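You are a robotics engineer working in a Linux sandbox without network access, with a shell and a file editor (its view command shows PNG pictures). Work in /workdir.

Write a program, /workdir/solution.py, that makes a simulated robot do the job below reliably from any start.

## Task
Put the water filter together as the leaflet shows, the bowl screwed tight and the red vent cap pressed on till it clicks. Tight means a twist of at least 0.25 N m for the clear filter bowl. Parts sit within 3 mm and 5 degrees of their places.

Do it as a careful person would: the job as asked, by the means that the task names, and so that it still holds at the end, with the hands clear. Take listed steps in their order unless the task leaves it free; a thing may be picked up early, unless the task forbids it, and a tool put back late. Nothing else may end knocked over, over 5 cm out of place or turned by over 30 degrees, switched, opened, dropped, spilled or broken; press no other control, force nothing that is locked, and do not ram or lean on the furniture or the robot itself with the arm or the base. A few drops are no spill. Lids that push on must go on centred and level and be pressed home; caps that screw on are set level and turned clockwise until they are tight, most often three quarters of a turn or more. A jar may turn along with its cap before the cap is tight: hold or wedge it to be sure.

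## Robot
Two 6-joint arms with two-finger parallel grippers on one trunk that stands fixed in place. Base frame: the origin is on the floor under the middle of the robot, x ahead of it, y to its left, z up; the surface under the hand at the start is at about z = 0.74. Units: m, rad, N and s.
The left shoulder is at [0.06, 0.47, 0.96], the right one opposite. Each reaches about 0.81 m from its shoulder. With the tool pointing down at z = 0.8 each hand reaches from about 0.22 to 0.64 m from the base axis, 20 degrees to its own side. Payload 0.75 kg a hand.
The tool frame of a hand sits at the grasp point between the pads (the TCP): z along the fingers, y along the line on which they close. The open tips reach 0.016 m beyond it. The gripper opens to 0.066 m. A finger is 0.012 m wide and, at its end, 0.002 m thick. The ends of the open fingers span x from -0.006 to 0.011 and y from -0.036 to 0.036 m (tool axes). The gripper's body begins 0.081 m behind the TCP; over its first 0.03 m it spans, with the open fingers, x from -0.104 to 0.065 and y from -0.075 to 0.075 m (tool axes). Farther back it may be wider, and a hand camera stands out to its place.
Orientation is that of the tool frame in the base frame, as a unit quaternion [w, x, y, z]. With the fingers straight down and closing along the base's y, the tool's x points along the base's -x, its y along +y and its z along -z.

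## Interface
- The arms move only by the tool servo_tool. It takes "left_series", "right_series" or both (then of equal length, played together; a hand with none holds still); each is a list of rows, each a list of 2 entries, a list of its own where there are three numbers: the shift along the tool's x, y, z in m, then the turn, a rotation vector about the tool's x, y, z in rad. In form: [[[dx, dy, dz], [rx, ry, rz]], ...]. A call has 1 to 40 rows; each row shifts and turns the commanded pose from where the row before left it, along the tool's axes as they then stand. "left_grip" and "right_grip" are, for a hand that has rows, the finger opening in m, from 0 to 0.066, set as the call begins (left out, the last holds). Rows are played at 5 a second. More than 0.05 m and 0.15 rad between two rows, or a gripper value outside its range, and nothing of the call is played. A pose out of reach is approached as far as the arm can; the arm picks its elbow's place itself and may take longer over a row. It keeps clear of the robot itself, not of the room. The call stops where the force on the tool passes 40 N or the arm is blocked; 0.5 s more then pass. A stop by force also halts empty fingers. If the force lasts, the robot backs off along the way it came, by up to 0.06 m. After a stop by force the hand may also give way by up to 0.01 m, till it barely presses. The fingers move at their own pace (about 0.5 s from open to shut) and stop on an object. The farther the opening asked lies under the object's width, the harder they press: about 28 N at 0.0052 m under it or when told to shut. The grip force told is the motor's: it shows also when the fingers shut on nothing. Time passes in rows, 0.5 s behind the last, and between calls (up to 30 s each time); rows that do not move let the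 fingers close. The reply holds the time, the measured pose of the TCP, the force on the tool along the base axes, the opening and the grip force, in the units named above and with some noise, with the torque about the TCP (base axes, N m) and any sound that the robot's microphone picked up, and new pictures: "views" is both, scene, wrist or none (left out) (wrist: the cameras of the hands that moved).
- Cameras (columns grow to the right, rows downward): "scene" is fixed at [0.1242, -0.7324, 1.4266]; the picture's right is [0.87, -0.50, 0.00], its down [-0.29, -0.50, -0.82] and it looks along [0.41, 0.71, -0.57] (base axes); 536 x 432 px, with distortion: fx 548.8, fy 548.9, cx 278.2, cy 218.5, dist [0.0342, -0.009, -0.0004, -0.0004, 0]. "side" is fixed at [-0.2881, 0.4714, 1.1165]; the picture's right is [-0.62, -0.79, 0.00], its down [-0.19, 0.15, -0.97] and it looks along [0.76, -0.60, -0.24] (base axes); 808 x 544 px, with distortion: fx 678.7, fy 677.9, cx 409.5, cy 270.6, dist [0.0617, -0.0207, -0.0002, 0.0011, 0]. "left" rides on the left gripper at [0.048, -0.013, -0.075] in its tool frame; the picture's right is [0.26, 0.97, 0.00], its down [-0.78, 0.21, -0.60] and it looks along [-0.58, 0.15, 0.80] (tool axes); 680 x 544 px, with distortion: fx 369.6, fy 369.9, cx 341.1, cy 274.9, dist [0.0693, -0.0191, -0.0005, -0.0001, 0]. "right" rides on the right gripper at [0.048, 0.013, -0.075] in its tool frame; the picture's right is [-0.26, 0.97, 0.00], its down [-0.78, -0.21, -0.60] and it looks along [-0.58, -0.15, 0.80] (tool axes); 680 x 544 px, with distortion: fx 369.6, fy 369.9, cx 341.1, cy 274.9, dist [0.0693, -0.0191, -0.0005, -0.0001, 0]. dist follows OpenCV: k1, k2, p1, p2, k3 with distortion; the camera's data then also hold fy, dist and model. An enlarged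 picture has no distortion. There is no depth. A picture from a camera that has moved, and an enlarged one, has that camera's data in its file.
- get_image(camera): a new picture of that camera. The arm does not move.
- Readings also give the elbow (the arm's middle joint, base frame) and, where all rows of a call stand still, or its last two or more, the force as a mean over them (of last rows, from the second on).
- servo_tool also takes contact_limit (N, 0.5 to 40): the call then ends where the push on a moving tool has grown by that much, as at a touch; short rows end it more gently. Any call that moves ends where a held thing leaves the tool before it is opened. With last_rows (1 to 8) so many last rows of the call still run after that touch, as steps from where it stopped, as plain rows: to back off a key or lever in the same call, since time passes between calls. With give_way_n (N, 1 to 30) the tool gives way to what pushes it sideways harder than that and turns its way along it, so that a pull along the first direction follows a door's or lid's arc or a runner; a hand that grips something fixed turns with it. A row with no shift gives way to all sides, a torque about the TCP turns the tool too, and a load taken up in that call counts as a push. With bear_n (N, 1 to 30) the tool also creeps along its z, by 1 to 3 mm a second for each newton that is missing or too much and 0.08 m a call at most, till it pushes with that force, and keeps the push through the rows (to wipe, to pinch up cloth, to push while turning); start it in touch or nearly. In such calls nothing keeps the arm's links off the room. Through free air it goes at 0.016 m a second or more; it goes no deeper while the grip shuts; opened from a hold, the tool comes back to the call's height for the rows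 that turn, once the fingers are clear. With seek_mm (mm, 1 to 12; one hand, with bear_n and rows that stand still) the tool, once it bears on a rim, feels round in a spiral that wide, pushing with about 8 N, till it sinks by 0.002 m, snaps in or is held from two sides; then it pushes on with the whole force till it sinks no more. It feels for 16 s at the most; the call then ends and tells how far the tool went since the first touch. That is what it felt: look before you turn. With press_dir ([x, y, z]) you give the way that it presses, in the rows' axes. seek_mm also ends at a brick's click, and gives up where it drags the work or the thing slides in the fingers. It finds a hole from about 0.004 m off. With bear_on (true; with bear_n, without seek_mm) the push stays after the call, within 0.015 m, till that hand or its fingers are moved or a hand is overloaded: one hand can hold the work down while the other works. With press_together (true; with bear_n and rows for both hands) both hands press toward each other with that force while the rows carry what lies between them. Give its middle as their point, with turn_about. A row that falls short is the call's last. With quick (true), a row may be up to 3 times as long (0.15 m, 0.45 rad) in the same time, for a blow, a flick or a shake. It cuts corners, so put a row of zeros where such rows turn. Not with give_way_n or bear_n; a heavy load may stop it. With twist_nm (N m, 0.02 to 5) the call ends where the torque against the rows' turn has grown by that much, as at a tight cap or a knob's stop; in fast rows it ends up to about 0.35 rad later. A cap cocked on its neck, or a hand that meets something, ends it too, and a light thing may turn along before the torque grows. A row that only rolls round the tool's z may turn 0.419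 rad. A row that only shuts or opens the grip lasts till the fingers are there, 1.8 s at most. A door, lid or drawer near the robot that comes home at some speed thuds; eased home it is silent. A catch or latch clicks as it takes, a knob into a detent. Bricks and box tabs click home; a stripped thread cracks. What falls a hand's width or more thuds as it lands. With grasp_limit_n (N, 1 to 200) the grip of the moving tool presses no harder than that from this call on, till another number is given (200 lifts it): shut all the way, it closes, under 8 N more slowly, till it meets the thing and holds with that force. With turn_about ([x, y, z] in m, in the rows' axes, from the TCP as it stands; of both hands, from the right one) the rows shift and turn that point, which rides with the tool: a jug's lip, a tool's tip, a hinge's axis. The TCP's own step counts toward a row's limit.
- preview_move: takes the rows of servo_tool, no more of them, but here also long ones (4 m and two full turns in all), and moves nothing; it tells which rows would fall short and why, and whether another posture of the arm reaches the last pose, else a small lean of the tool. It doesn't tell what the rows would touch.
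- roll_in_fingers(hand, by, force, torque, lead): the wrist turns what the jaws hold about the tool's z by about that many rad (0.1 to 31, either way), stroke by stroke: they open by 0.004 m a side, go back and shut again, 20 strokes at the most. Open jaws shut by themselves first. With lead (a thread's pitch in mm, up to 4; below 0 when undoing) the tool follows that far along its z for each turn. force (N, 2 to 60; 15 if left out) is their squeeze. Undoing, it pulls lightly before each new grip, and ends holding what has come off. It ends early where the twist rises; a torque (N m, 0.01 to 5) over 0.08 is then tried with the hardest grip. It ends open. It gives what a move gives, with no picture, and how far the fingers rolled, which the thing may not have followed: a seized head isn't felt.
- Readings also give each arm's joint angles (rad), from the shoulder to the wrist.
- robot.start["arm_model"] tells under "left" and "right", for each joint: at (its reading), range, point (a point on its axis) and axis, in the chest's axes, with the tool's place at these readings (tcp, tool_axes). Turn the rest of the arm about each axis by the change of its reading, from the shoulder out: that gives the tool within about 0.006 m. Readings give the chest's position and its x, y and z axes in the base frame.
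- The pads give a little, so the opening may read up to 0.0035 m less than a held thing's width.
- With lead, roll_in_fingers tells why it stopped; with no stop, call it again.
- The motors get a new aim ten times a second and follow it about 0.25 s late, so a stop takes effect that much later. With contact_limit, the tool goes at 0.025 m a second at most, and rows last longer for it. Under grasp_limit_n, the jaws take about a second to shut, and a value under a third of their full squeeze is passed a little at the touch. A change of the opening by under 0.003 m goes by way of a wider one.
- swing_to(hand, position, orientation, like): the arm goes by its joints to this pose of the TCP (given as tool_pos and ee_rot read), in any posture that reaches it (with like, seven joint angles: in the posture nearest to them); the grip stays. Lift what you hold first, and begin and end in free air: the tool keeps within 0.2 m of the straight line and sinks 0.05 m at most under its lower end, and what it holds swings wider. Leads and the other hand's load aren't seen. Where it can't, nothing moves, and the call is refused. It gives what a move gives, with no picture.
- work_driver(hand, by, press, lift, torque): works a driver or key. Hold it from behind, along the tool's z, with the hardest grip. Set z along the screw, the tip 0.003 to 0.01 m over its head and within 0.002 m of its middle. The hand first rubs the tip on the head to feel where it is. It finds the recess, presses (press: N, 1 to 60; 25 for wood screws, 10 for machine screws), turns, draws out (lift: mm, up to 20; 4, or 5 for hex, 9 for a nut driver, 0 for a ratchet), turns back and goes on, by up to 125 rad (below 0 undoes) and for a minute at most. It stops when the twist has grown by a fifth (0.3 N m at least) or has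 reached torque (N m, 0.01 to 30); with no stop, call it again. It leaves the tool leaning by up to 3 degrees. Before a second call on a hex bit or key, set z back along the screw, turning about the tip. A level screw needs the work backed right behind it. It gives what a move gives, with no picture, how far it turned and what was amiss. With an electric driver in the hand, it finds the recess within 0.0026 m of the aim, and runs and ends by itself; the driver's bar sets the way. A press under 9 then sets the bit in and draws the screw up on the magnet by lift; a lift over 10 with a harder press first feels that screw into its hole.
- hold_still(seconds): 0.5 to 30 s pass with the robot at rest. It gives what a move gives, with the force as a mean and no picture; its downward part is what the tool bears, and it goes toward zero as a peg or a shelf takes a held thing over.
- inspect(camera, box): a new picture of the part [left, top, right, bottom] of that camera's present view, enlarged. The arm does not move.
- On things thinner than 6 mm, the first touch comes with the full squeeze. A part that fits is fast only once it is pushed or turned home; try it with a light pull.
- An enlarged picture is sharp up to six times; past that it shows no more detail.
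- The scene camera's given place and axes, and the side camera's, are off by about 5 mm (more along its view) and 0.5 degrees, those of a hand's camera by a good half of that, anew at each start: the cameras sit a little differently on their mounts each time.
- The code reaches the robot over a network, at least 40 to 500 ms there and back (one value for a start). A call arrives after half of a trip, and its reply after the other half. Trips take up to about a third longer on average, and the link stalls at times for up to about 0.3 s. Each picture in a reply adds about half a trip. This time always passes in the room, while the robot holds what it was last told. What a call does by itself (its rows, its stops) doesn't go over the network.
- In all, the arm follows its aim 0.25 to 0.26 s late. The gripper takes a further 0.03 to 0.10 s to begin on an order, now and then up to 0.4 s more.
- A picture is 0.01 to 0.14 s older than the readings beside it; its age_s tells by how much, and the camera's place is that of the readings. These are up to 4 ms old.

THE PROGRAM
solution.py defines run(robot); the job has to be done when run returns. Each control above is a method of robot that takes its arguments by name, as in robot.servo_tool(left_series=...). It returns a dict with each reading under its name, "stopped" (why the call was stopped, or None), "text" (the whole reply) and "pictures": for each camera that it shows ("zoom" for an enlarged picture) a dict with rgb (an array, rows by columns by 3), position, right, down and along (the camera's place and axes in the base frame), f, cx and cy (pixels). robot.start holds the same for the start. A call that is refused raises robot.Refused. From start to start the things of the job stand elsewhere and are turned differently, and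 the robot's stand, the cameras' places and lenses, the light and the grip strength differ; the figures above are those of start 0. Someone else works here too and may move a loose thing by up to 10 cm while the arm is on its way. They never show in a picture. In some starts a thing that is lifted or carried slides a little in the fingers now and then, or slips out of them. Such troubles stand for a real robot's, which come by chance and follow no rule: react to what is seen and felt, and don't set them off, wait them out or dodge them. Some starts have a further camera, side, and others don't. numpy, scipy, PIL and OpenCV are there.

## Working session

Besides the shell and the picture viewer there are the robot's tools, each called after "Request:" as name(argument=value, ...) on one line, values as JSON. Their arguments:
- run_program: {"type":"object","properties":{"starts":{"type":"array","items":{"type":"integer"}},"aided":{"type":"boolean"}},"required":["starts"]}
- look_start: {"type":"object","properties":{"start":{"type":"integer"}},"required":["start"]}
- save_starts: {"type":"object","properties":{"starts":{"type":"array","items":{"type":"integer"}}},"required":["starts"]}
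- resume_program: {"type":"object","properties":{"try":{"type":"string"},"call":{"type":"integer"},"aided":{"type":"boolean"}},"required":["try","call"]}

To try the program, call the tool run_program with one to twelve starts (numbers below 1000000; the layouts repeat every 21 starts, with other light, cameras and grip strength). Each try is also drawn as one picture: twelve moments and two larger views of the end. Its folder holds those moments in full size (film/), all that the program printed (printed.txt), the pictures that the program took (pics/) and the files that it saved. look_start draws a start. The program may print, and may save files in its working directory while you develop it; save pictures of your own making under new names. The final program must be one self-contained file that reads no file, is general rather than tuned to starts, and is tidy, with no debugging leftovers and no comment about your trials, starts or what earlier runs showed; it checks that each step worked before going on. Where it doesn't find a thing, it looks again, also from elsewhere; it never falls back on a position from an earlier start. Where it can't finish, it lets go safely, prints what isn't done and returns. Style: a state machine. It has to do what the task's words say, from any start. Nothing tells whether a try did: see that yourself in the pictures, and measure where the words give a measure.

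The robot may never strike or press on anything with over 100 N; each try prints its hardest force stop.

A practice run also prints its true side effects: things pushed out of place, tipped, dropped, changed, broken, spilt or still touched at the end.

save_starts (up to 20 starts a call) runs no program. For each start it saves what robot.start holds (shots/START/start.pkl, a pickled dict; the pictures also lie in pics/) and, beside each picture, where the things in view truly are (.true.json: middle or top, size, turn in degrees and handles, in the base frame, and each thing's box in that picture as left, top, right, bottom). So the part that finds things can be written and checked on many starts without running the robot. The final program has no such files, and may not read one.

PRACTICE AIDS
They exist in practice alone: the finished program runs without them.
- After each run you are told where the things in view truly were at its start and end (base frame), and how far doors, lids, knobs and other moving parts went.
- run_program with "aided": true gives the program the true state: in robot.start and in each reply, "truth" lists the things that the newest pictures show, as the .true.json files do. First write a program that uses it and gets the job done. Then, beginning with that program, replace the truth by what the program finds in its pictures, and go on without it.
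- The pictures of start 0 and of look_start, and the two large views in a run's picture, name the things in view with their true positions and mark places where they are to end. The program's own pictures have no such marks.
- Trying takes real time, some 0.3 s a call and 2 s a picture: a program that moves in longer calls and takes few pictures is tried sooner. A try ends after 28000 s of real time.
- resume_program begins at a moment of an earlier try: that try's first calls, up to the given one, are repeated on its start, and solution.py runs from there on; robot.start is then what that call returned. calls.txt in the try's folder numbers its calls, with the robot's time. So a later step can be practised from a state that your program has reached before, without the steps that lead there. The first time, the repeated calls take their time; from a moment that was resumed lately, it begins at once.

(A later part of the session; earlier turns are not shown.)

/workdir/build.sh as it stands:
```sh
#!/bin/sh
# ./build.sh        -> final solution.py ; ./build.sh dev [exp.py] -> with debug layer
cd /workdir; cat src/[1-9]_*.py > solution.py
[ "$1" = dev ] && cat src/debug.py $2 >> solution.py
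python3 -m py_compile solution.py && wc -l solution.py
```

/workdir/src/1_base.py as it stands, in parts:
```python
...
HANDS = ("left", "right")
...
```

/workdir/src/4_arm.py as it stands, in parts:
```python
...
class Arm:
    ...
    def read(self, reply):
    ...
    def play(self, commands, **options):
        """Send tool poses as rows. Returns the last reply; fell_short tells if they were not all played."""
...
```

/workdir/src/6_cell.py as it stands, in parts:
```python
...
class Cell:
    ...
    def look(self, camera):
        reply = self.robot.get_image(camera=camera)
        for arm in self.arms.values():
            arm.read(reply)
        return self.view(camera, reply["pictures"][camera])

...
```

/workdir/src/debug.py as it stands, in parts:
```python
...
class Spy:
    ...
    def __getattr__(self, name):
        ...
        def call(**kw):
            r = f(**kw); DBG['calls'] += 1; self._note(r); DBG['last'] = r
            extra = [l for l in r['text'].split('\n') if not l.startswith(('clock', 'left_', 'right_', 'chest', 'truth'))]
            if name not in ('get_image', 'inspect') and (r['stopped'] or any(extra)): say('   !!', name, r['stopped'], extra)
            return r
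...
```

Request:
run_program(starts=[1], aided=true)

```text
start 1: the program crashed; ended at 21 s after 3 calls; force stops 0; side effects: none; picture: runs/006_start1/film.png
truly, at the start (base frame, m): black seal ring middle [0.425, -0.067, 0.744], turned 76.0 degrees; yellow softener cartridge middle [0.362, -0.223, 0.764], turned 169.0 degrees; green carbon cartridge middle [0.48, 0.314, 0.756], turned 60.0 degrees; clear filter bowl middle [0.584, -0.244, 0.799], turned -175.0 degrees; red vent cap middle [0.516, 0.242, 0.748], turned 163.0 degrees
truly, at the end (base frame, m): black seal ring middle [0.425, -0.067, 0.744], turned 76.0 degrees; yellow softener cartridge middle [0.362, -0.223, 0.764], turned 169.0 degrees; green carbon cartridge middle [0.48, 0.314, 0.756], turned 60.0 degrees; clear filter bowl middle [0.584, -0.244, 0.799], turned -175.0 degrees; red vent cap middle [0.516, 0.242, 0.748], turned 163.0 degrees; leaflet middle [0.76, -0.049, 0.873], turned -94.0 degrees
 d(mm) [-0.1 -0.2  0.8] rot 0.0
[  0   0.0]      obs bowl scene ok sup 0.82 n 66 sur 0.4 d(mm) [ 0.7 -0.1  0.2] rot 0.0
[  0   0.0]      obs bowl right ok sup 0.89 n 93 sur 0.2 d(mm) [-0.1 -0.2  0.2] rot 0.0
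[  0   0.0]      obs bowl side ok sup 0.91 n 103 sur 0.2 d(mm) [-0.2 -0.1  0.2] rot 0.0
[  0   0.0]   >> bowl est [ 581.4 -246.1  799.3] tilt 0.0 foot-head [  64.2 -195.     0. ] | true(0) [ 584. -244.  799.] tilt 0 yaw -175.0
[  0   0.0]      obs cap left ok sup 1.00 n 30 sur 0.1 d(mm) [-0.1 -0.  -0.2] rot 0.0
[  0   0.0]      obs cap scene ok sup 1.00 n 30 sur 0.2 d(mm) [-0.  -0.  -0.3] rot 0.0
[  0   0.0]      obs cap left ok sup 1.00 n 30 sur 0.1 d(mm) [ 0.1  0.  -0.1] rot 0.0
[  0   0.0]      obs cap side ok sup 1.00 n 30 sur 0.3 d(mm) [-0.1 -0.1 -0.3] rot 0.0
[  0   0.0]   >> cap est [513.2 241.3 748.5] tilt 0.0 foot-head [ -4.1 292.3  -0. ] | true(0) [516. 242. 748.] tilt 0 yaw 163.0
[  0   0.0] PICK ring Plan(cost=np.float64(0.7898394505545242), hand='left', lean=np.float64(0.6981317007977318), pick_azimuth=np.float64(-0.32410873345189384), place_azimuth=np.float64(-0.8507267165597204), spot=None)
[  1  16.3]    !! servo_tool None ["right joints allow a turn about the tool's z of: [3.142, -2.793]"]
[  1  16.3]    travel right to [ 330. -330. 1000.] err [0.1 1.  0.4] deg [ 0.6 -0.1  0.1] q [ 0.46 -0.26  2.07  0.05  1.15 -0.21] op 65.9 cpu 0.1
[  2  20.1]    !! servo_tool None ["left joints allow a turn about the tool's z of: [4.363, -1.571]"]
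[  2  20.1]    travel left to [381. -55. 805.] err [ 1.4 -0.3  1. ] deg [-0.2 -0.1  0. ] q [-1.18  0.85  1.26  0.84  0.69 -1.4 ] op 65.9 cpu 0.1
Traceback (most recent call last):
  File "solution.py", line 1365, in run
    (globals().get('experiment') or _run)(Spy(robot))
    ~~~~~~~~~~~~~~~~~~~~~~~~~~~~~~~~~~~~~^^^^^^^^^^^^
  File "solution.py", line 1443, in experiment
    pick(cell, name, plan); place(cell, name, plan)
    ~~~~^^^^^^^^^^^^^^^^^^
  File "solution.py", line 1383, in pick
    view = cell.look(hand); scene.loosen(name, [0, 0, 0, .001, .001, 0])
  File "solution.py", line 1170, in look
    arm.read(reply)
    ~~~~~~~~^^^^^^^
  File "solution.py", line 779, in read
    w, x, y, z = reply[self.hand + "_ee_rot"]
                 ~~~~~^^^^^^^^^^^^^^^^^^^^^^^
KeyError: 'left_ee_rot'
```

```bash
cd /workdir; python3 - <<'E'
p='src/6_cell.py'; s=open(p).read()
s=s.replace('''        reply = self.robot.get_image(camera=camera)
        for arm in self.arms.values():
            arm.read(reply)
''','''        if camera in HANDS:
            reply = self.arms[camera].play([self.arms[camera].command], views="wrist")
        else:
            reply = self.robot.get_image(camera=camera)
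''')
open(p,'w').write(s)
p='src/debug.py'; s=open(p).read()
s=s.replace("'chest', 'truth'))","'chest', 'truth', 'left joints allow', 'right joints allow'))")
open(p,'w').write(s)
E
./build.sh dev e1.py
```

```text
1444 solution.py
```

Request:
run_program(starts=[1], aided=true)

```text
start 1: the program ran to its end; ended at 339 s after 191 calls; force stops 0; side effects: filter bowl is still touched; picture: runs/007_start1/film.png
truly, at the start (base frame, m): black seal ring middle [0.425, -0.067, 0.744], turned 76.0 degrees; yellow softener cartridge middle [0.362, -0.223, 0.764], turned 169.0 degrees; green carbon cartridge middle [0.48, 0.314, 0.756], turned 60.0 degrees; clear filter bowl middle [0.584, -0.244, 0.799], turned -175.0 degrees; red vent cap middle [0.516, 0.242, 0.748], turned 163.0 degrees
truly, at the end (base frame, m): black seal ring middle [0.52, -0.05, 0.786], turned 51.0 degrees; yellow softener cartridge middle [0.521, -0.05, 0.817], turned -156.0 degrees; green carbon cartridge middle [0.52, -0.05, 0.857], turned 30.0 degrees; clear filter bowl middle [0.521, -0.049, 0.856], turned -171.0 degrees; red vent cap middle [0.516, 0.242, 0.748], turned 163.0 degrees; leaflet middle [0.76, -0.049, 0.873], turned -94.0 degrees
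 -21  -7  14] F [ 0  0 -7] M [ 0.18 -0.31  0.02] op 57.2/31
[182 325.6]    mv right to [517. -51. 852.] err [ 0.6 -0.1  0.4] deg [ 0.2  0.1 -0.5] aim-q [  4 -25   0  -8  -6  -1] F [11 10 -4] M [-0.19  0.28 -0.02] op 57.2/31
[183 326.9]    mv right to [517. -51. 852.] err [-0.3  0.1 -0.4] deg [ 0.1  0.2 -0. ] aim-q [  4 -25  -1 -13  -6  11] F [10  9 -5] M [-0.22  0.17  0.02] op 57.2/31
[184 328.0]      obs bowl right ok sup 0.82 n 106 sur 1.7 d(mm) [-0.7 -0.  -0.5] rot 0.8
[184 328.0]      obs head right ok sup 0.93 n 54 sur 0.6 d(mm) [ 0.1  0.1 -0. ] rot 0.0
[184 328.0]      obs ring right NO sup 0.65 n 11 sur 0.4 d(mm) [ 0.  -0.2  0.1] rot 0.1
[184 328.0]      obs yellow right NO sup 0.00 n 0 sur 0.0 d(mm) [0. 0. 0.] rot 0.0
[184 328.0]      obs green right NO sup 0.26 n 37 sur 0.9 d(mm) [ 0.3 -0.2  0. ] rot 0.1
[184 328.0]   >> bowl est [515.5 -51.8 857.2] tilt 0.9 foot-head [-1.3  0.1 58. ] | true(184) [519. -51. 858.] tilt 1 yaw -171.0
[185 330.4]    mv right to [517. -50. 848.] err [-0.4  0.4  0.5] deg [ 0.3 -0.   0.2] aim-q [  4   6 -11 -21   0  14] F [ -8 -10   2] M [ 0.18 -0.09 -0.06] op 57.2/31
[186 331.7]    mv right to [517. -50. 848.] err [-0.7  1.5  0.2] deg [-0.  -0.1  0.1] aim-q [  1   5  -7 -12  -2   5] F [-9 -9  2] M [ 0.25 -0.16  0.  ] op 57.2/31
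[187 333.0]    mv right to [517. -50. 848.] err [-0.5  1.5  0.4] deg [ 0.  -0.  -0.2] aim-q [ -7 -26   3  -1  -8  -5] F [11 10 -5] M [-0.07  0.23 -0.02] op 57.2/31
[188 334.4]    mv right to [517. -50. 848.] err [ 1.6 -1.2  0.1] deg [ 0.1 -0.1 -0. ] aim-q [ -3 -26   2 -10  -3   7] F [10 11 -5] M [-0.3   0.21  0.02] op 57.2/31
[189 335.7]    mv right to [517. -50. 848.] err [ 1.6 -0.3  1.3] deg [-0.2 -0.3 -0. ] aim-q [  2 -26  -3  -3  -6   1] F [ 5  5 -5] M [-0.21  0.18  0.01] op 57.2/31
[190 337.0]    mv right to [517. -50. 848.] err [0.2 0.3 1.3] deg [ 0.  -0.  -0.2] aim-q [  1 -24   4  -2  -8  -4] F [ 8  8 -6] M [ 0.2  -0.12 -0.05] op 57.2/31
[191 338.2]      obs bowl right ok sup 0.82 n 103 sur 0.8 d(mm) [ 0.   0.1 -0.2] rot 0.5
[191 338.2]      obs head right ok sup 0.88 n 51 sur 0.8 d(mm) [0.1 0.2 0.1] rot 0.0
[191 338.2]      obs ring right NO sup 0.57 n 8 sur 0.3 d(mm) [-0.1 -0.1  0.1] rot 0.0
[191 338.2]      obs yellow right NO sup 0.00 n 0 sur 0.0 d(mm) [0. 0. 0.] rot 0.0
[191 338.2]      obs green right NO sup 0.21 n 30 sur 0.6 d(mm) [ 0.2 -0.1  0.1] rot 0.1
[191 338.2]   >> bowl est [516.6 -51.  855.2] tilt 0.4 foot-head [ 0.2  0.2 56. ] | true(191) [521. -49. 856.] tilt 1 yaw -171.0
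```

```bash
cd /workdir; grep -n "" runs/007_start1/printed.txt | sed -n '30,190p' | cut -c1-190 | cut -d: -f2-
```

```text
[  0   0.0]      obs cap left ok sup 1.00 n 30 sur 0.1 d(mm) [-0.1 -0.  -0.2] rot 0.0
[  0   0.0]      obs cap scene ok sup 1.00 n 30 sur 0.2 d(mm) [-0.  -0.  -0.3] rot 0.0
[  0   0.0]      obs cap left ok sup 1.00 n 30 sur 0.1 d(mm) [ 0.1  0.  -0.1] rot 0.0
[  0   0.0]      obs cap side ok sup 1.00 n 30 sur 0.3 d(mm) [-0.1 -0.1 -0.3] rot 0.0
[  0   0.0]   >> cap est [513.2 241.3 748.5] tilt 0.0 foot-head [ -4.1 292.3  -0. ] | true(0) [516. 242. 748.] tilt 0 yaw 163.0
[  0   0.0] PICK ring Plan(cost=np.float64(0.7898394505545242), hand='left', lean=np.float64(0.6981317007977318), pick_azimuth=np.float64(-0.32410873345189384), place_azimuth=np.float64(-
[  1  14.3]    travel right to [ 330. -330. 1000.] err [0.1 1.2 0.6] deg [ 0.7  0.  -0.3] q [ 0.46 -0.26  2.07  0.05  1.15 -0.2 ] op 65.9 cpu 0.0
[  2  18.0]    travel left to [381. -55. 805.] err [ 1.4 -0.3  1. ] deg [-0.2 -0.1  0. ] q [-1.18  0.85  1.26  0.84  0.69 -1.4 ] op 65.9 cpu 0.1
[  3  19.1]      obs ring left ok sup 0.99 n 183 sur 0.6 d(mm) [-0.9  1.5  0.4] rot 0.2
[  3  19.1]      obs head left ok sup 0.86 n 160 sur 0.6 d(mm) [-0.1  0.1 -0. ] rot 0.0
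[  3  19.1]   >> ring est [421.9 -67.5 744. ] tilt 0.0 foot-head [-95.  -16.9   0. ] | true(3) [425. -67. 744.] tilt 0 yaw 76.0
[  4  21.4]    mv left to [399. -60. 782.] err [-0.4 -0.7  0.6] deg [ 0.1 -0.1 -0.5] aim-q [ 2  7 -8  0 -2 -3] F [-5 13  5] M [ 0.22 -0.11  0.13] op 65.9/0
[  5  22.6]      obs ring left ok sup 0.96 n 199 sur 0.7 d(mm) [-0.   0.2  0.2] rot 0.0
[  5  22.6]   >> ring est [421.9 -67.4 744. ] tilt 0.0 foot-head [-95.  -16.9   0. ] | true(5) [425. -67. 744.] tilt 0 yaw 76.0
[  6  24.4]    mv left to [413. -64. 765.] err [ 0.4 -1.   0.1] deg [-0.  0. -0.] aim-q [ 2  3  0  2 -5 -7] F [-7 15  5] M [ 0.08 -0.07  0.02] op 65.9/0
[  7  25.7]    mv left to [413. -64. 765.] err [-0.1 -1.  -0.4] deg [-0.   0.2 -0. ] aim-q [  2 -22  15   7  -7  -9] F [  5 -11  -5] M [0.2  0.02 0.15] op 65.9/0
[  8  27.1]    mv left to [413. -64. 765.] err [ 0.2 -0.9 -0.1] deg [-0.   0.2 -0. ] aim-q [  1 -24  21  14  -8 -15] F [  5 -11  -5] M [-0.1   0.12  0.04] op 65.9/0
[  9  28.2]      obs ring left ok sup 0.84 n 200 sur 1.1 d(mm) [-0.1 -0.2  0.3] rot 0.0
[  9  28.2]   >> ring est [421.9 -67.4 744. ] tilt 0.0 foot-head [-95.1 -16.8   0. ] | true(9) [425. -67. 744.] tilt 0 yaw 76.0
[ 10  29.9]    mv left to [418. -66. 759.] err [ 0.4 -1.9  0.8] deg [-0.2 -0.3 -0.3] aim-q [ 3  1  4  5 -5 -4] F [-8 15  5] M [-0.16 -0.05 -0.13] op 65.9/0
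[ 11  31.2]    mv left to [418. -66. 759.] err [-0.9  1.3 -1.4] deg [0.3 0.1 0. ] aim-q [  3 -23  15   1   0  -5] F [  9 -17  -8] M [-0.16 -0.09 -0.15] op 65.9/0
[ 12  32.5]    mv left to [418. -66. 759.] err [-1.  -0.3 -1.2] deg [0.1 0.3 0.1] aim-q [  4  -1   6  10 -10 -10] F [-7 16  5] M [ 0.1  -0.09  0.  ] op 65.9/0
[ 13  33.8]    mv left to [418. -66. 759.] err [ 0.6 -0.2 -1.2] deg [-0.2  0.1 -0. ] aim-q [  2 -25  17  12  -4 -12] F [  7 -18  -7] M [0.15 0.12 0.21] op 65.9/0
[ 14  35.2]    mv left to [418. -66. 759.] err [ 0.7  0.2 -1.2] deg [-0.1 -0.1  0. ] aim-q [ -4 -27  15   6   5  -7] F [  8 -16  -8] M [-0.21  0.11 -0.08] op 65.9/0
[ 15  36.5]    mv left to [418. -66. 759.] err [-0.4  1.2 -0.3] deg [0.6 0.1 0.3] aim-q [ -3 -28  10   8 -10 -13] F [-1  4 -5] M [-0.16 -0.08 -0.21] op 65.9/0
[ 16  37.6]      obs ring left ok sup 0.69 n 173 sur 1.0 d(mm) [-0.1  0.3  0.1] rot 0.0
[ 16  37.6]   >> ring est [421.8 -67.3 744. ] tilt 0.0 foot-head [-95.1 -16.9   0. ] | true(16) [425. -67. 744.] tilt 0 yaw 76.0
[ 17  41.3] closed 0.0331 0.9
[ 18  42.4]      obs ring left NO sup 0.19 n 36 sur 1.2 d(mm) [ 1.6 -1.2  0.9] rot 1.2
[ 18  42.4]   >> ring est [421.4 -68.  744.4] tilt 0.2 foot-head [-95.6 -17.6   0.4] | true(18) [428. -69. 745.] tilt 0 yaw 83.0
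[ 18  42.4] 0.0299 2.6
[ 19  44.6]    mv left to [418. -68. 792.] err [-0.5 -0.4 -2.6] deg [-0.1  0.1  0.1] aim-q [ -2 -33  16   4  -2  -4] F [  9 -18 -10] M [-0.16 -0.14 -0.18] op 29.9/3
[ 20  45.7]      obs ring left NO sup 0.19 n 35 sur 1.2 d(mm) [ 2.2 -2.4  0.3] rot 1.0
[ 20  45.7]   >> ring est [420.7 -68.3 771.9] tilt 0.4 foot-head [-96.2 -17.9  28. ] | true(20) [427. -70. 772.] tilt 0 yaw 83.0
[ 20  45.7] 0.0299 2.7
[ 21  49.6]    travel left to [468.   4. 911.] err [-0.7  1.2  0.9] deg [-0.2  0.1  0.1] q [-0.85  0.56  1.41 -0.01  0.44  0.02] op 29.9 cpu 0.1
[ 22  50.8]      obs ring left NO sup 0.22 n 41 sur 1.7 d(mm) [ 1.8 -3.3  0.4] rot 3.8
[ 22  50.8]      obs head left ok sup 0.77 n 122 sur 0.3 d(mm) [-0.3 -0.8 -0. ] rot 0.1
[ 22  50.8]   >> ring est [470.1   4.1 894. ] tilt 0.3 foot-head [-46.8  54.6 150. ] | true(22) [475.   1. 894.] tilt 0 yaw 53.0
[ 23  53.3]    mv left to [494. -26. 911.] err [-1.9  3.4 -3.7] deg [0.4 0.2 0. ] aim-q [ -4   7 -13   8   4  -9] F [-12  14   0] M [-0.12 -0.18 -0.01] op 29.9/3
[ 24  54.6]    mv left to [494. -26. 911.] err [-0.3 -0.1 -1. ] deg [0.2 0.1 0. ] aim-q [-2  3 -4  7 -3 -6] F [-11  14   0] M [-0.28 -0.09  0.04] op 29.9/3
[ 25  55.8]      obs ring left NO sup 0.24 n 46 sur 1.6 d(mm) [2.6 3.6 1.1] rot 1.4
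[ 25  55.8]      obs head left ok sup 0.82 n 115 sur 0.8 d(mm) [-0.2  0.2 -0.3] rot 0.0
[ 25  55.8]   >> ring est [496.9 -28.2 892. ] tilt 0.2 foot-head [-20.   22.2 148. ] | true(25) [502. -31. 892.] tilt 0 yaw 52.0
[ 26  58.0]    mv left to [514. -48. 907.] err [0.7 0.1 0.3] deg [ 0.1 -0.1  0.4] aim-q [ 2  1  0 -1 -5  1] F [-14  17  -1] M [-0.25 -0.08  0.01] op 29.9/2
[ 27  59.4]    mv left to [514. -48. 907.] err [-0.6 -0.6 -2.1] deg [-0.1  0.3 -0.2] aim-q [  1 -31  11  12  -3 -10] F [ 16 -20  -1] M [ 0.21  0.08 -0.01] op 29.9/3
[ 28  60.7]    mv left to [514. -48. 907.] err [-0.4  1.1 -2.1] deg [0.  0.4 0.3] aim-q [ -3 -29   5  10  -2  -8] F [ 19 -20  -2] M [0.14 0.25 0.  ] op 29.9/3
[ 29  62.0]    mv left to [514. -48. 907.] err [ 0.7  0.8 -0.8] deg [ 0.2 -0.1  0. ] aim-q [-4  1 -3  6 -3 -8] F [-14  16  -1] M [-0.09 -0.19 -0.01] op 29.9/2
[ 30  63.4]    mv left to [514. -48. 907.] err [0.7 0.6 0.7] deg [ 0.2 -0.  -0. ] aim-q [ -4 -31   3   6 -10  -8] F [ 7 -8 -5] M [ 0.02  0.07 -0.02] op 29.9/2
[ 31  64.8]    mv left to [514. -48. 907.] err [0.7 0.1 3. ] deg [ 0.  -0.1  0.2] aim-q [ -4 -29  14   3 -11  -3] F [ 14 -15  -2] M [ 0.15  0.21 -0.01] op 29.9/3
[ 32  65.9]      obs ring left NO sup 0.22 n 42 sur 2.5 d(mm) [3.9 5.7 0. ] rot 3.2
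[ 32  65.9]      obs head left ok sup 0.77 n 58 sur 0.3 d(mm) [-0.1 -0.  -0. ] rot 0.0
[ 32  65.9]   >> ring est [517.9 -51.3 892.2] tilt 0.4 foot-head [  1.   -0.9 148.2] | true(32) [523. -54. 893.] tilt 0 yaw 53.0
[ 33  67.7]    mv left to [514. -48. 902.] err [ 0.6 -0.6  1.3] deg [-0.1 -0.   0.2] aim-q [ -4   0  19   1 -13  -1] F [-1  3  2] M [-0.09 -0.01 -0.03] op 29.9/2
[ 34  69.0]    mv left to [514. -48. 902.] err [-0.8 -0.7 -0.5] deg [-0.3  0.3  0.1] aim-q [  1 -30  17  12 -10  -7] F [ 13 -16  -3] M [ 0.18  0.   -0.02] op 29.9/3
[ 35  70.4]    mv left to [514. -48. 902.] err [ 0.1 -0.3  1. ] deg [-0.2  0.1 -0.1] aim-q [  0 -29   4  18  -9 -13] F [-2  1 -6] M [-0.07 -0.06  0.03] op 29.9/3
[ 36  71.7]    mv left to [514. -48. 902.] err [ 0.4  0.1 -0.3] deg [ 0.4 -0.5  0.2] aim-q [-1  0 16 -5 -9  7] F [ 3 -4  5] M [ 0.11  0.23 -0.01] op 29.9/2
[ 37  72.8]      obs ring left NO sup 0.24 n 46 sur 1.1 d(mm) [2.7 2.  0.8] rot 0.8
[ 37  72.8]      obs head left ok sup 0.81 n 79 sur 0.6 d(mm) [-0.1  0.1 -0.1] rot 0.0
[ 37  72.8]   >> ring est [517.3 -50.1 883. ] tilt 0.6 foot-head [  0.5   0.3 139. ] | true(37) [522. -53. 883.] tilt 1 yaw 53.0
[ 38  76.1]    mv left to [514. -48. 822.] err [-1.9  1.5 -4.5] deg [ 0.6  0.4 -0.2] aim-q [  2  -3  12  10 -15 -10] F [-6  7  2] M [0.03 0.14 0.02] op 57.6/4
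[ 39  77.5]    mv left to [514. -48. 822.] err [ 1.  -1.1  1.4] deg [ 0.2 -0.4 -0.3] aim-q [  2 -33  14   6 -19  -1] F [-1  2 -6] M [-0.25 -0.02  0.05] op 57.6/4
[ 40  78.8]    mv left to [514. -48. 822.] err [ 1.5 -1.7  3.1] deg [-0.1 -0.7 -0.2] aim-q [  3 -32  20   1 -14   0] F [ 16 -19  -6] M [0.14 0.2  0.05] op 57.6/3
[ 41  80.1]    mv left to [514. -48. 822.] err [ 0.3  0.5 -0.1] deg [ 0.2 -0.1  0.1] aim-q [  3 -32  17  -4  -9   6] F [ 15 -18  -7] M [-0.03  0.05  0.01] op 57.6/3
[ 42  81.2]      obs ring left ok sup 0.89 n 186 sur 1.3 d(mm) [ 3.4 -2.2 -0.1] rot 0.1
[ 42  81.2]      obs head left ok sup 0.75 n 238 sur 1.4 d(mm) [-0.1 -0.1 -0.5] rot 0.1
[ 42  81.2]   >> ring est [518.8 -53.3 804.9] tilt 0.3 foot-head [ 2.  -2.9 60.9] | true(42) [522. -53. 805.] tilt 0 yaw 52.0
[ 43  83.2]    mv left to [512. -44. 817.] err [-0.1 -1.3  1.8] deg [-0.5  0.   0.3] aim-q [  4 -30  18  -1 -11  -2] F [ 15 -18  -6] M [ 0.28  0.09 -0.04] op 57.6/4
[ 44  84.5]    mv left to [512. -44. 817.] err [-0.   0.8 -1. ] deg [-0.1  0.1  0.2] aim-q [ 3 -2 13  4 -5 -4] F [ 4 -5  2] M [-0.08  0.04  0.03] op 57.6/4
[ 45  85.8]    mv left to [512. -44. 817.] err [-0.8  1.3 -1.8] deg [0.2 0.3 0.2] aim-q [-2 -1  6 -1 -7  4] F [-3  5  1] M [-0.13  0.06  0.05] op 57.6/4
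[ 46  87.1]    mv left to [512. -44. 817.] err [ 0.1 -0.1  0.1] deg [-0.1 -0.1  0.3] aim-q [ -1  -1   5 -11  -8  10] F [-2  2  2] M [ 0.25  0.03 -0.05] op 57.6/3
[ 47  88.3]      obs ring left ok sup 0.88 n 184 sur 0.1 d(mm) [ 0. -0. -0.] rot 0.1
[ 47  88.3]      obs head left ok sup 0.74 n 245 sur 0.6 d(mm) [-0.1  0.  -0.1] rot 0.1
[ 47  88.3]   >> ring est [517.  -50.5 798.6] tilt 0.2 foot-head [ 0.2 -0.2 54.7] | true(47) [520. -50. 799.] tilt 0 yaw 53.0
[ 48  90.5]    mv left to [512. -44. 807.] err [ 0.9 -1.2  4.7] deg [-0.6 -0.1 -0.1] aim-q [ 1  5  6  7 -6 -6] F [-13  14   6] M [-0.02 -0.26 -0.03] op 57.6/4
[ 49  91.6]      obs ring left NO sup 0.25 n 39 sur 3.7 d(mm) [ 0.9 -0.7  1.8] rot 1.1
[ 49  91.6]      obs head left ok sup 0.72 n 235 sur 0.8 d(mm) [0.1 0.2 0.1] rot 0.1
[ 49  91.6]   >> ring est [517.5 -50.9 790.2] tilt 0.4 foot-head [ 0.7 -0.7 46.2] | true(49) [521. -50. 790.] tilt 11 yaw 52.0
[ 50  94.2]    mv left to [512. -44. 795.] err [ 1.4 -1.5  8.1] deg [-0.6 -0.4 -0.2] aim-q [ -3  11   5   8  -8 -10] F [-12  15   7] M [-0.21 -0.11  0.03] op 58.0/3
[ 51  95.3]      obs ring left NO sup 0.24 n 36 sur 5.1 d(mm) [ 1.7 -0.6  3.3] rot 2.6
[ 51  95.3]      obs head left ok sup 0.73 n 239 sur 0.8 d(mm) [-0.   0.1 -0.2] rot 0.1
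[ 51  95.3]   >> ring est [518.4 -52.  785.4] tilt 0.8 foot-head [ 1.6 -1.7 41.4] | true(51) [520. -50. 787.] tilt 12 yaw 51.0
[ 52  98.0]    mv left to [512. -44. 789.] err [ 2.5 -2.7  9.8] deg [-1.  -0.7 -0. ] aim-q [-3 10  8  9 -2 -7] F [-7  9  7] M [ 0.12  0.23 -0.01] op 58.0/3
[ 53  99.1]      obs ring left NO sup 0.03 n 2 sur 0.2 d(mm) [ 0.2  0.1 -0. ] rot 0.0
[ 53  99.1]      obs head left ok sup 0.68 n 215 sur 1.0 d(mm) [-0.1 -0.2 -0.2] rot 0.1
[ 53  99.1]   >> ring est [519.6 -53.3 781. ] tilt 1.2 foot-head [ 2.8 -3.1 37. ] | true(53) [520. -50. 787.] tilt 11 yaw 51.0
[ 55 104.1]    mv left to [488. -17. 844.] err [-2.1  0.2 -1.3] deg [0.1 0.2 0. ] aim-q [  5 -29  12  -9  -9  10] F [ 12 -16  -5] M [ 0.25  0.09 -0.06] op 65.9/0
[ 56 105.2]      obs head left ok sup 0.82 n 202 sur 0.3 d(mm) [0.1 0.  0. ] rot 0.0
[ 56 105.2]      obs ring left NO sup 0.38 n 48 sur 5.8 d(mm) [ 0.4 -0.4 16.1] rot 2.4
[ 56 105.2]   >> ring est [516.9 -50.2 773.4] tilt 0.0 foot-head [ 0.  -0.  29.4] | true(56) [520. -50. 786.] tilt 11 yaw 51.0
[ 56 105.2] PICK yellow Plan(cost=np.float64(0.675027280015828), hand='right', lean=np.float64(0.5235987755982988), pick_azimuth=np.float64(0.16399803183742478), place_azimuth=np.float64
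[ 57 110.5]    travel left to [ 330.  330. 1000.] err [-1.1  0.8  3.7] deg [-1.5 -0.9 -0.1] q [-0.45 -0.29  2.08 -0.05  1.13  0.2 ] op 65.9 cpu 0.1
[ 58 114.3]    travel right to [ 330. -229.  825.] err [-2.9  1.2  0.1] deg [0.4 0.3 0.4] q [ 0.92  0.18  2.37 -1.06  0.37  1.68] op 65.9 cpu 0.0
[ 59 115.4]      obs yellow right ok sup 1.00 n 121 sur 0.9 d(mm) [ 0.1 -3.7  0.4] rot 0.2
[ 59 115.4]   >> yellow est [ 358.9 -224.7  764. ] tilt 0.0 foot-head [-158.  -174.1    0. ] | true(59) [ 362. -223.  764.] tilt 0 yaw 169.0
[ 60 117.7]    mv right to [ 345. -227.  799.] err [ 0.9  0.2 -0.6] deg [ 0.2  0.1 -0. ] aim-q [ 1  7 -5 -6  8  5] F [-5 -4  2] M [-0.22 -0.14 -0.07] op 65.9/0
[ 61 118.9]      obs yellow right ok sup 0.99 n 149 sur 0.5 d(mm) [ 0.1 -0.2  0. ] rot 0.1
[ 61 118.9]   >> yellow est [ 358.8 -224.9  764. ] tilt 0.0 foot-head [-158.1 -174.1    0. ] | true(61) [ 362. -223.  764.] tilt 0 yaw 169.0
[ 62 120.7]    mv right to [ 355. -225.  780.] err [0.2 0.9 0.8] deg [-0.1 -0.4 -0.3] aim-q [-6  6 -3 -2 -4 -7] F [-5 -3  5] M [-0.21 -0.15 -0.24] op 65.9/0
[ 63 122.0]    mv right to [ 355. -225.  780.] err [1.1 0.9 1.2] deg [-0.  -0.2  0.2] aim-q [ -4 -15   6 -10  -2   9] F [ 4  6 -6] M [-0.23 -0.12 -0.22] op 65.9/0
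[ 64 123.3]    mv right to [ 355. -225.  780.] err [-0.2  2.3  1. ] deg [ 0.  -0.2  0.6] aim-q [-1  8  8 -2  0  2] F [1 2 3] M [-0.08 -0.03 -0.14] op 65.9/0
[ 65 124.7]    mv right to [ 355. -225.  780.] err [ 0.3  0.2 -0.5] deg [-0.1  0.1  0.2] aim-q [ -3   6   9 -12   3   8] F [ 0 -1  2] M [-0.02 -0.02  0.08] op 65.9/0
[ 66 125.8]      obs yellow right ok sup 1.00 n 176 sur 0.8 d(mm) [-0.1 -0.  -0.2] rot 0.1
[ 66 125.8]   >> yellow est [ 358.7 -224.9  764. ] tilt 0.0 foot-head [-158.1 -174.     0. ] | true(66) [ 362. -223.  764.] tilt 0 yaw 169.0
[ 67 127.4]    mv right to [ 359. -225.  773.] err [0.4 0.6 1.3] deg [ 0.3  0.  -0.4] aim-q [ -3  10  -2 -14   3  11] F [-5 -4  5] M [ 0.    0.   -0.06] op 65.9/0
[ 68 128.7]    mv right to [ 359. -225.  773.] err [ 0.8 -1.  -0.5] deg [-0.1  0.2 -0.2] aim-q [  1   7  12 -28   4  28] F [-2 -2  3] M [-0.15 -0.15 -0.03] op 65.9/0
[ 69 130.1]    mv right to [ 359. -225.  773.] err [ 0.6 -0.4  0.8] deg [ 0.1 -0.1 -0.1] aim-q [  2 -13  10 -18   3  17] F [ 5  7 -8] M [ 0.02  0.02 -0.09] op 65.9/0
[ 70 131.4]    mv right to [ 359. -225.  773.] err [0.5 0.3 0.9] deg [ 0.1 -0.1  0.2] aim-q [ 3 10 -3 -5  4  5] F [-5 -5  4] M [-0.2  -0.26 -0.09] op 65.9/0
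[ 71 132.8]    mv right to [ 359. -225.  773.] err [0.  1.1 0.2] deg [0.2 0.  0.1] aim-q [ 2  9 -2 -4  6  2] F [-3 -5  4] M [0.12 0.09 0.16] op 65.9/0
[ 72 134.2]    mv right to [ 359. -225.  773.] err [-1.3 -1.1 -1.3] deg [-0.1  0.4 -0.3] aim-q [ -3   8   8 -18   6  13] F [1 1 2] M [0.05 0.02 0.05] op 65.9/0
[ 73 135.3]      obs yellow right ok sup 0.96 n 179 sur 0.6 d(mm) [ 0.1 -0.1  0. ] rot 0.0
[ 73 135.3]   >> yellow est [ 358.7 -224.8  764. ] tilt 0.0 foot-head [-158.1 -173.9    0. ] | true(73) [ 362. -223.  764.] tilt 0 yaw 169.0
[ 74 137.6] closed 0.0425 30.8
[ 75 138.8]      obs yellow right NO sup 0.55 n 71 sur 2.7 d(mm) [ 1.6 -1.3 -3.1] rot 4.6
[ 75 138.8]   >> yellow est [ 358.7 -224.8  764. ] tilt 0.0 foot-head [-158.1 -173.9    0. ] | true(75) [ 362. -225.  764.] tilt 0 yaw 169.0
[ 75 138.8] 0.0425 30.5
[ 76 141.0]    mv right to [ 358. -226.  802.] err [-0.9 -0.7 -0.7] deg [-0.1  0.1  0.2] aim-q [ -3 -14  -6 -12   7  10] F [ 2  1 -8] M [0.23 0.1  0.25] op 42.5/32
[ 77 142.3]      obs yellow right NO sup 0.56 n 71 sur 2.0 d(mm) [ 1.4 -1.5 -3. ] rot 4.9
[ 77 142.3]   >> yellow est [ 358.1 -225.2  793.6] tilt 0.0 foot-head [-158.6 -174.3   29.7] | true(77) [ 361. -225.  793.] tilt 0 yaw 169.0
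[ 77 142.3] 0.0425 30.8
[ 78 146.5]    travel right to [ 465. -100.  920.] err [-1.4 -3.7 -4.7] deg [-0.7  0.5 -0.5] q [ 0.74  0.41  1.58  0.    0.63 -0.03] op 42.5 cpu 0.1
[ 79 147.6]      obs yellow right NO sup 0.57 n 73 sur 2.0 d(mm) [ 1.1 -1.5 -2.9] rot 5.1
[ 79 147.6]      obs head right NO sup 0.44 n 27 sur 1.2 d(mm) [ 2.9 -1.5  1.3] rot 0.3
[ 79 147.6]      obs ring right NO sup 0.48 n 13 sur 1.9 d(mm) [5.2 1.3 6.4] rot 0.7
[ 79 147.6]   >> yellow est [ 463.9 -101.9  908.1] tilt 0.9 foot-head [-53.1 -51.3 144.1] | true(79) [ 467. -101.  907.] tilt 1 yaw -158.0
[ 80 150.2]    mv right to [495. -73. 920.] err [-1.5  0.7 -2.7] deg [-0.2  0.5  0.1] aim-q [ 1  3 -8 -9 -2  2] F [-10  -9  -2] M [ 0.18 -0.29 -0.01] op 42.5/31
[ 81 151.6]    mv right to [495. -73. 920.] err [-0.9 -2.6 -6.8] deg [-0.5  0.5 -0.5] aim-q [ -2 -19   0 -13   0   8] F [11 10 -2] M [-0.18  0.32 -0.03] op 42.5/31
[ 82 152.9]    mv right to [495. -73. 920.] err [-0.4 -0.1 -2.9] deg [-0.1  0.3 -0.1] aim-q [  1 -22  -9  -7  -1  -1] F [ 0  0 -6] M [ 0.04 -0.17  0.03] op 42.5/31
[ 83 154.2]    mv right to [495. -73. 920.] err [-0.1  0.2 -2.1] deg [-0.2  0.3  0.1] aim-q [ -2 -26  -5  -9  -5   2] F [ 4  4 -7] M [ 0.04  0.05 -0.01] op 42.5/32
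[ 84 155.6]    mv right to [495. -73. 920.] err [-0.4 -1.  -1.2] deg [-0.1  0.2 -0.2] aim-q [ -2 -25  -2 -14   0   6] F [11 10 -4] M [-0.01  0.18 -0.02] op 42.5/31
[ 85 156.7]      obs yellow right NO sup 0.59 n 73 sur 1.9 d(mm) [ 1.6 -1.7 -3.3] rot 4.6
[ 85 156.7]      obs head right ok sup 0.89 n 86 sur 1.2 d(mm) [ 3.2 -1.1  1.1] rot 0.3
[ 85 156.7]      obs ring right ok sup 0.62 n 40 sur 2.9 d(mm) [0.5 0.2 8.6] rot 0.3
[ 85 156.7]   >> yellow est [492.1 -71.3 910.5] tilt 0.5 foot-head [-24.9 -20.6 146.5] | true(85) [497. -72. 911.] tilt 1 yaw -158.0
[ 86 159.2]    mv right to [517. -52. 916.] err [ 0.5 -1.9 -1.1] deg [-0.4  0.1 -0.6] aim-q [-2  3 -6 -3 -6 -7] F [-10 -10  -1] M [ 0.28 -0.19 -0.01] op 42.5/31
[ 87 160.6]    mv right to [517. -52. 916.] err [ 0.1 -1.2 -0.7] deg [-0.5  0.2  0.1] aim-q [ -2 -27   3  -4  -9   3] F [12 10 -3] M [-0.05  0.02  0.03] op 42.5/31
[ 88 161.9]    mv right to [517. -52. 916.] err [-0.7 -0.7 -0.5] deg [-0.1  0.3 -0.1] aim-q [  1 -26   2  -7 -12   2] F [ 6  4 -3] M [-0.07 -0.04  0.  ] op 42.5/32
[ 89 163.2]    mv right to [517. -52. 916.] err [ 0.1 -0.2  0.3] deg [-0.1 -0.1 -0.1] aim-q [  1 -26   2  -2 -12  -1] F [14 12 -2] M [-0.18  0.3   0.  ] op 42.5/31
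[ 90 164.3]      obs yellow right NO sup 0.59 n 72 sur 1.9 d(mm) [ 1.4 -1.8 -3.1] rot 4.8
[ 90 164.3]      obs head right ok sup 0.90 n 64 sur 0.3 d(mm) [-0.   0.   0.1] rot 0.0
[ 90 164.3]      obs ring right NO sup 0.50 n 13 sur 0.8 d(mm) [0.1 0.3 0.1] rot 0.4
[ 90 164.3]   >> yellow est [516.9 -51.  909.1] tilt 0.1 foot-head [  0.1  -0.3 145.1] | true(90) [522. -51. 909.] tilt 0 yaw -158.0
[ 91 166.2]    mv right to [517. -52. 911.] err [1.  0.3 2.3] deg [ 0.3 -0.3 -0.1] aim-q [-2  6  2 -7 -8  1] F [1 1 4] M [-0.32  0.22  0.02] op 42.5/31
[ 92 167.5]    mv right to [517. -52. 911.] err [ 0.6 -0.4 -1. ] deg [-0.3  0.  -0.2] aim-q [  0   2   7   0 -10  -5] F [-6 -5  1] M [ 0.3  -0.19  0.  ] op 42.5/31
[ 93 168.9]    mv right to [517. -52. 911.] err [ 0.2 -0.2 -1. ] deg [-0.2  0.1 -0. ] aim-q [ -2 -29   9  -3 -13  -1] F [10  9 -4] M [ 0.04  0.05 -0.03] op 42.5/31
[ 94 170.2]    mv right to [517. -52. 911.] err [ 0.2 -0.3 -0.7] deg [-0.2  0.1 -0. ] aim-q [ -2 -31  12   0 -16  -3] F [ 7  7 -5] M [ 0.26 -0.11 -0.02] op 42.5/31
[ 95 171.5]    mv right to [517. -52. 911.] err [-0.6  0.6 -1.3] deg [0.3 0.  0. ] aim-q [ -3 -30   4  -6  -5  -1] F [15 14 -3] M [-0.26  0.24  0.02] op 42.5/31
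[ 96 172.9]    mv right to [517. -52. 911.] err [0.4 1.2 0.5] deg [ 0.4 -0.2  0.1] aim-q [-3  3 -8 -7  0  2] F [-12 -10  -1] M [ 0.22 -0.25 -0.02] op 42.5/32
[ 97 174.0]      obs yellow right NO sup 0.59 n 75 sur 1.9 d(mm) [ 1.1 -1.7 -2.9] rot 5.2
[ 97 174.0]      obs head right ok sup 0.94 n 74 sur 0.3 d(mm) [-0.1 -0.   0. ] rot 0.0
[ 97 174.0]      obs ring right NO sup 0.44 n 12 sur 0.8 d(mm) [0.1 0.3 0.1] rot 0.4
[ 97 174.0]   >> yellow est [517.4 -49.5 904.3] tilt 0.4 foot-head [  0.7   1.4 140.3] | true(97) [522. -50. 904.] tilt 0 yaw -158.0
[ 98 176.4]    mv right to [517. -52. 896.] err [-0.5  0.9 -0.3] deg [ 0.1  0.2 -0.1] aim-q [ -3   1   9  -9 -11   4] F [1 3 4] M [-0.15  0.33 -0.01] op 42.5/31
[ 99 177.6]      obs yellow right ok sup 0.62 n 76 sur 2.0 d(mm) [ 0.5 -1.9 -2.7] rot 6.3
[ 99 177.6]      obs head right ok sup 0.95 n 109 sur 0.5 d(mm) [-0.  -0.1 -0.1] rot 0.0
[ 99 177.6]      obs ring right NO sup 0.47 n 21 sur 0.7 d(mm) [0.1 0.2 0.2] rot 0.4
[ 99 177.6]   >> yellow est [519.7 -49.4 885.2] tilt 6.4 foot-head [  0.8  -0.2 121.4] | true(99) [521. -50. 888.] tilt 3 yaw -158.0
[100 181.0]    mv right to [513. -54. 830.] err [2.2 1.4 3.6] deg [ 0.6 -0.2 -0.4] aim-q [ 1  4 12 -8 -6  0] F [3 3 6] M [-0.21  0.4  -0.02] op 42.5/30
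[101 182.1]      obs yellow right NO sup 0.60 n 68 sur 2.3 d(mm) [-1.2 -0.2  1. ] rot 0.6
[101 182.1]      obs head right ok sup 0.87 n 130 sur 0.8 d(mm) [ 0.2 -0.   0.1] rot 0.0
[101 182.1]      obs ring right NO sup 0.30 n 37 sur 1.8 d(mm) [-0.   0.4  0.8] rot 1.5
```

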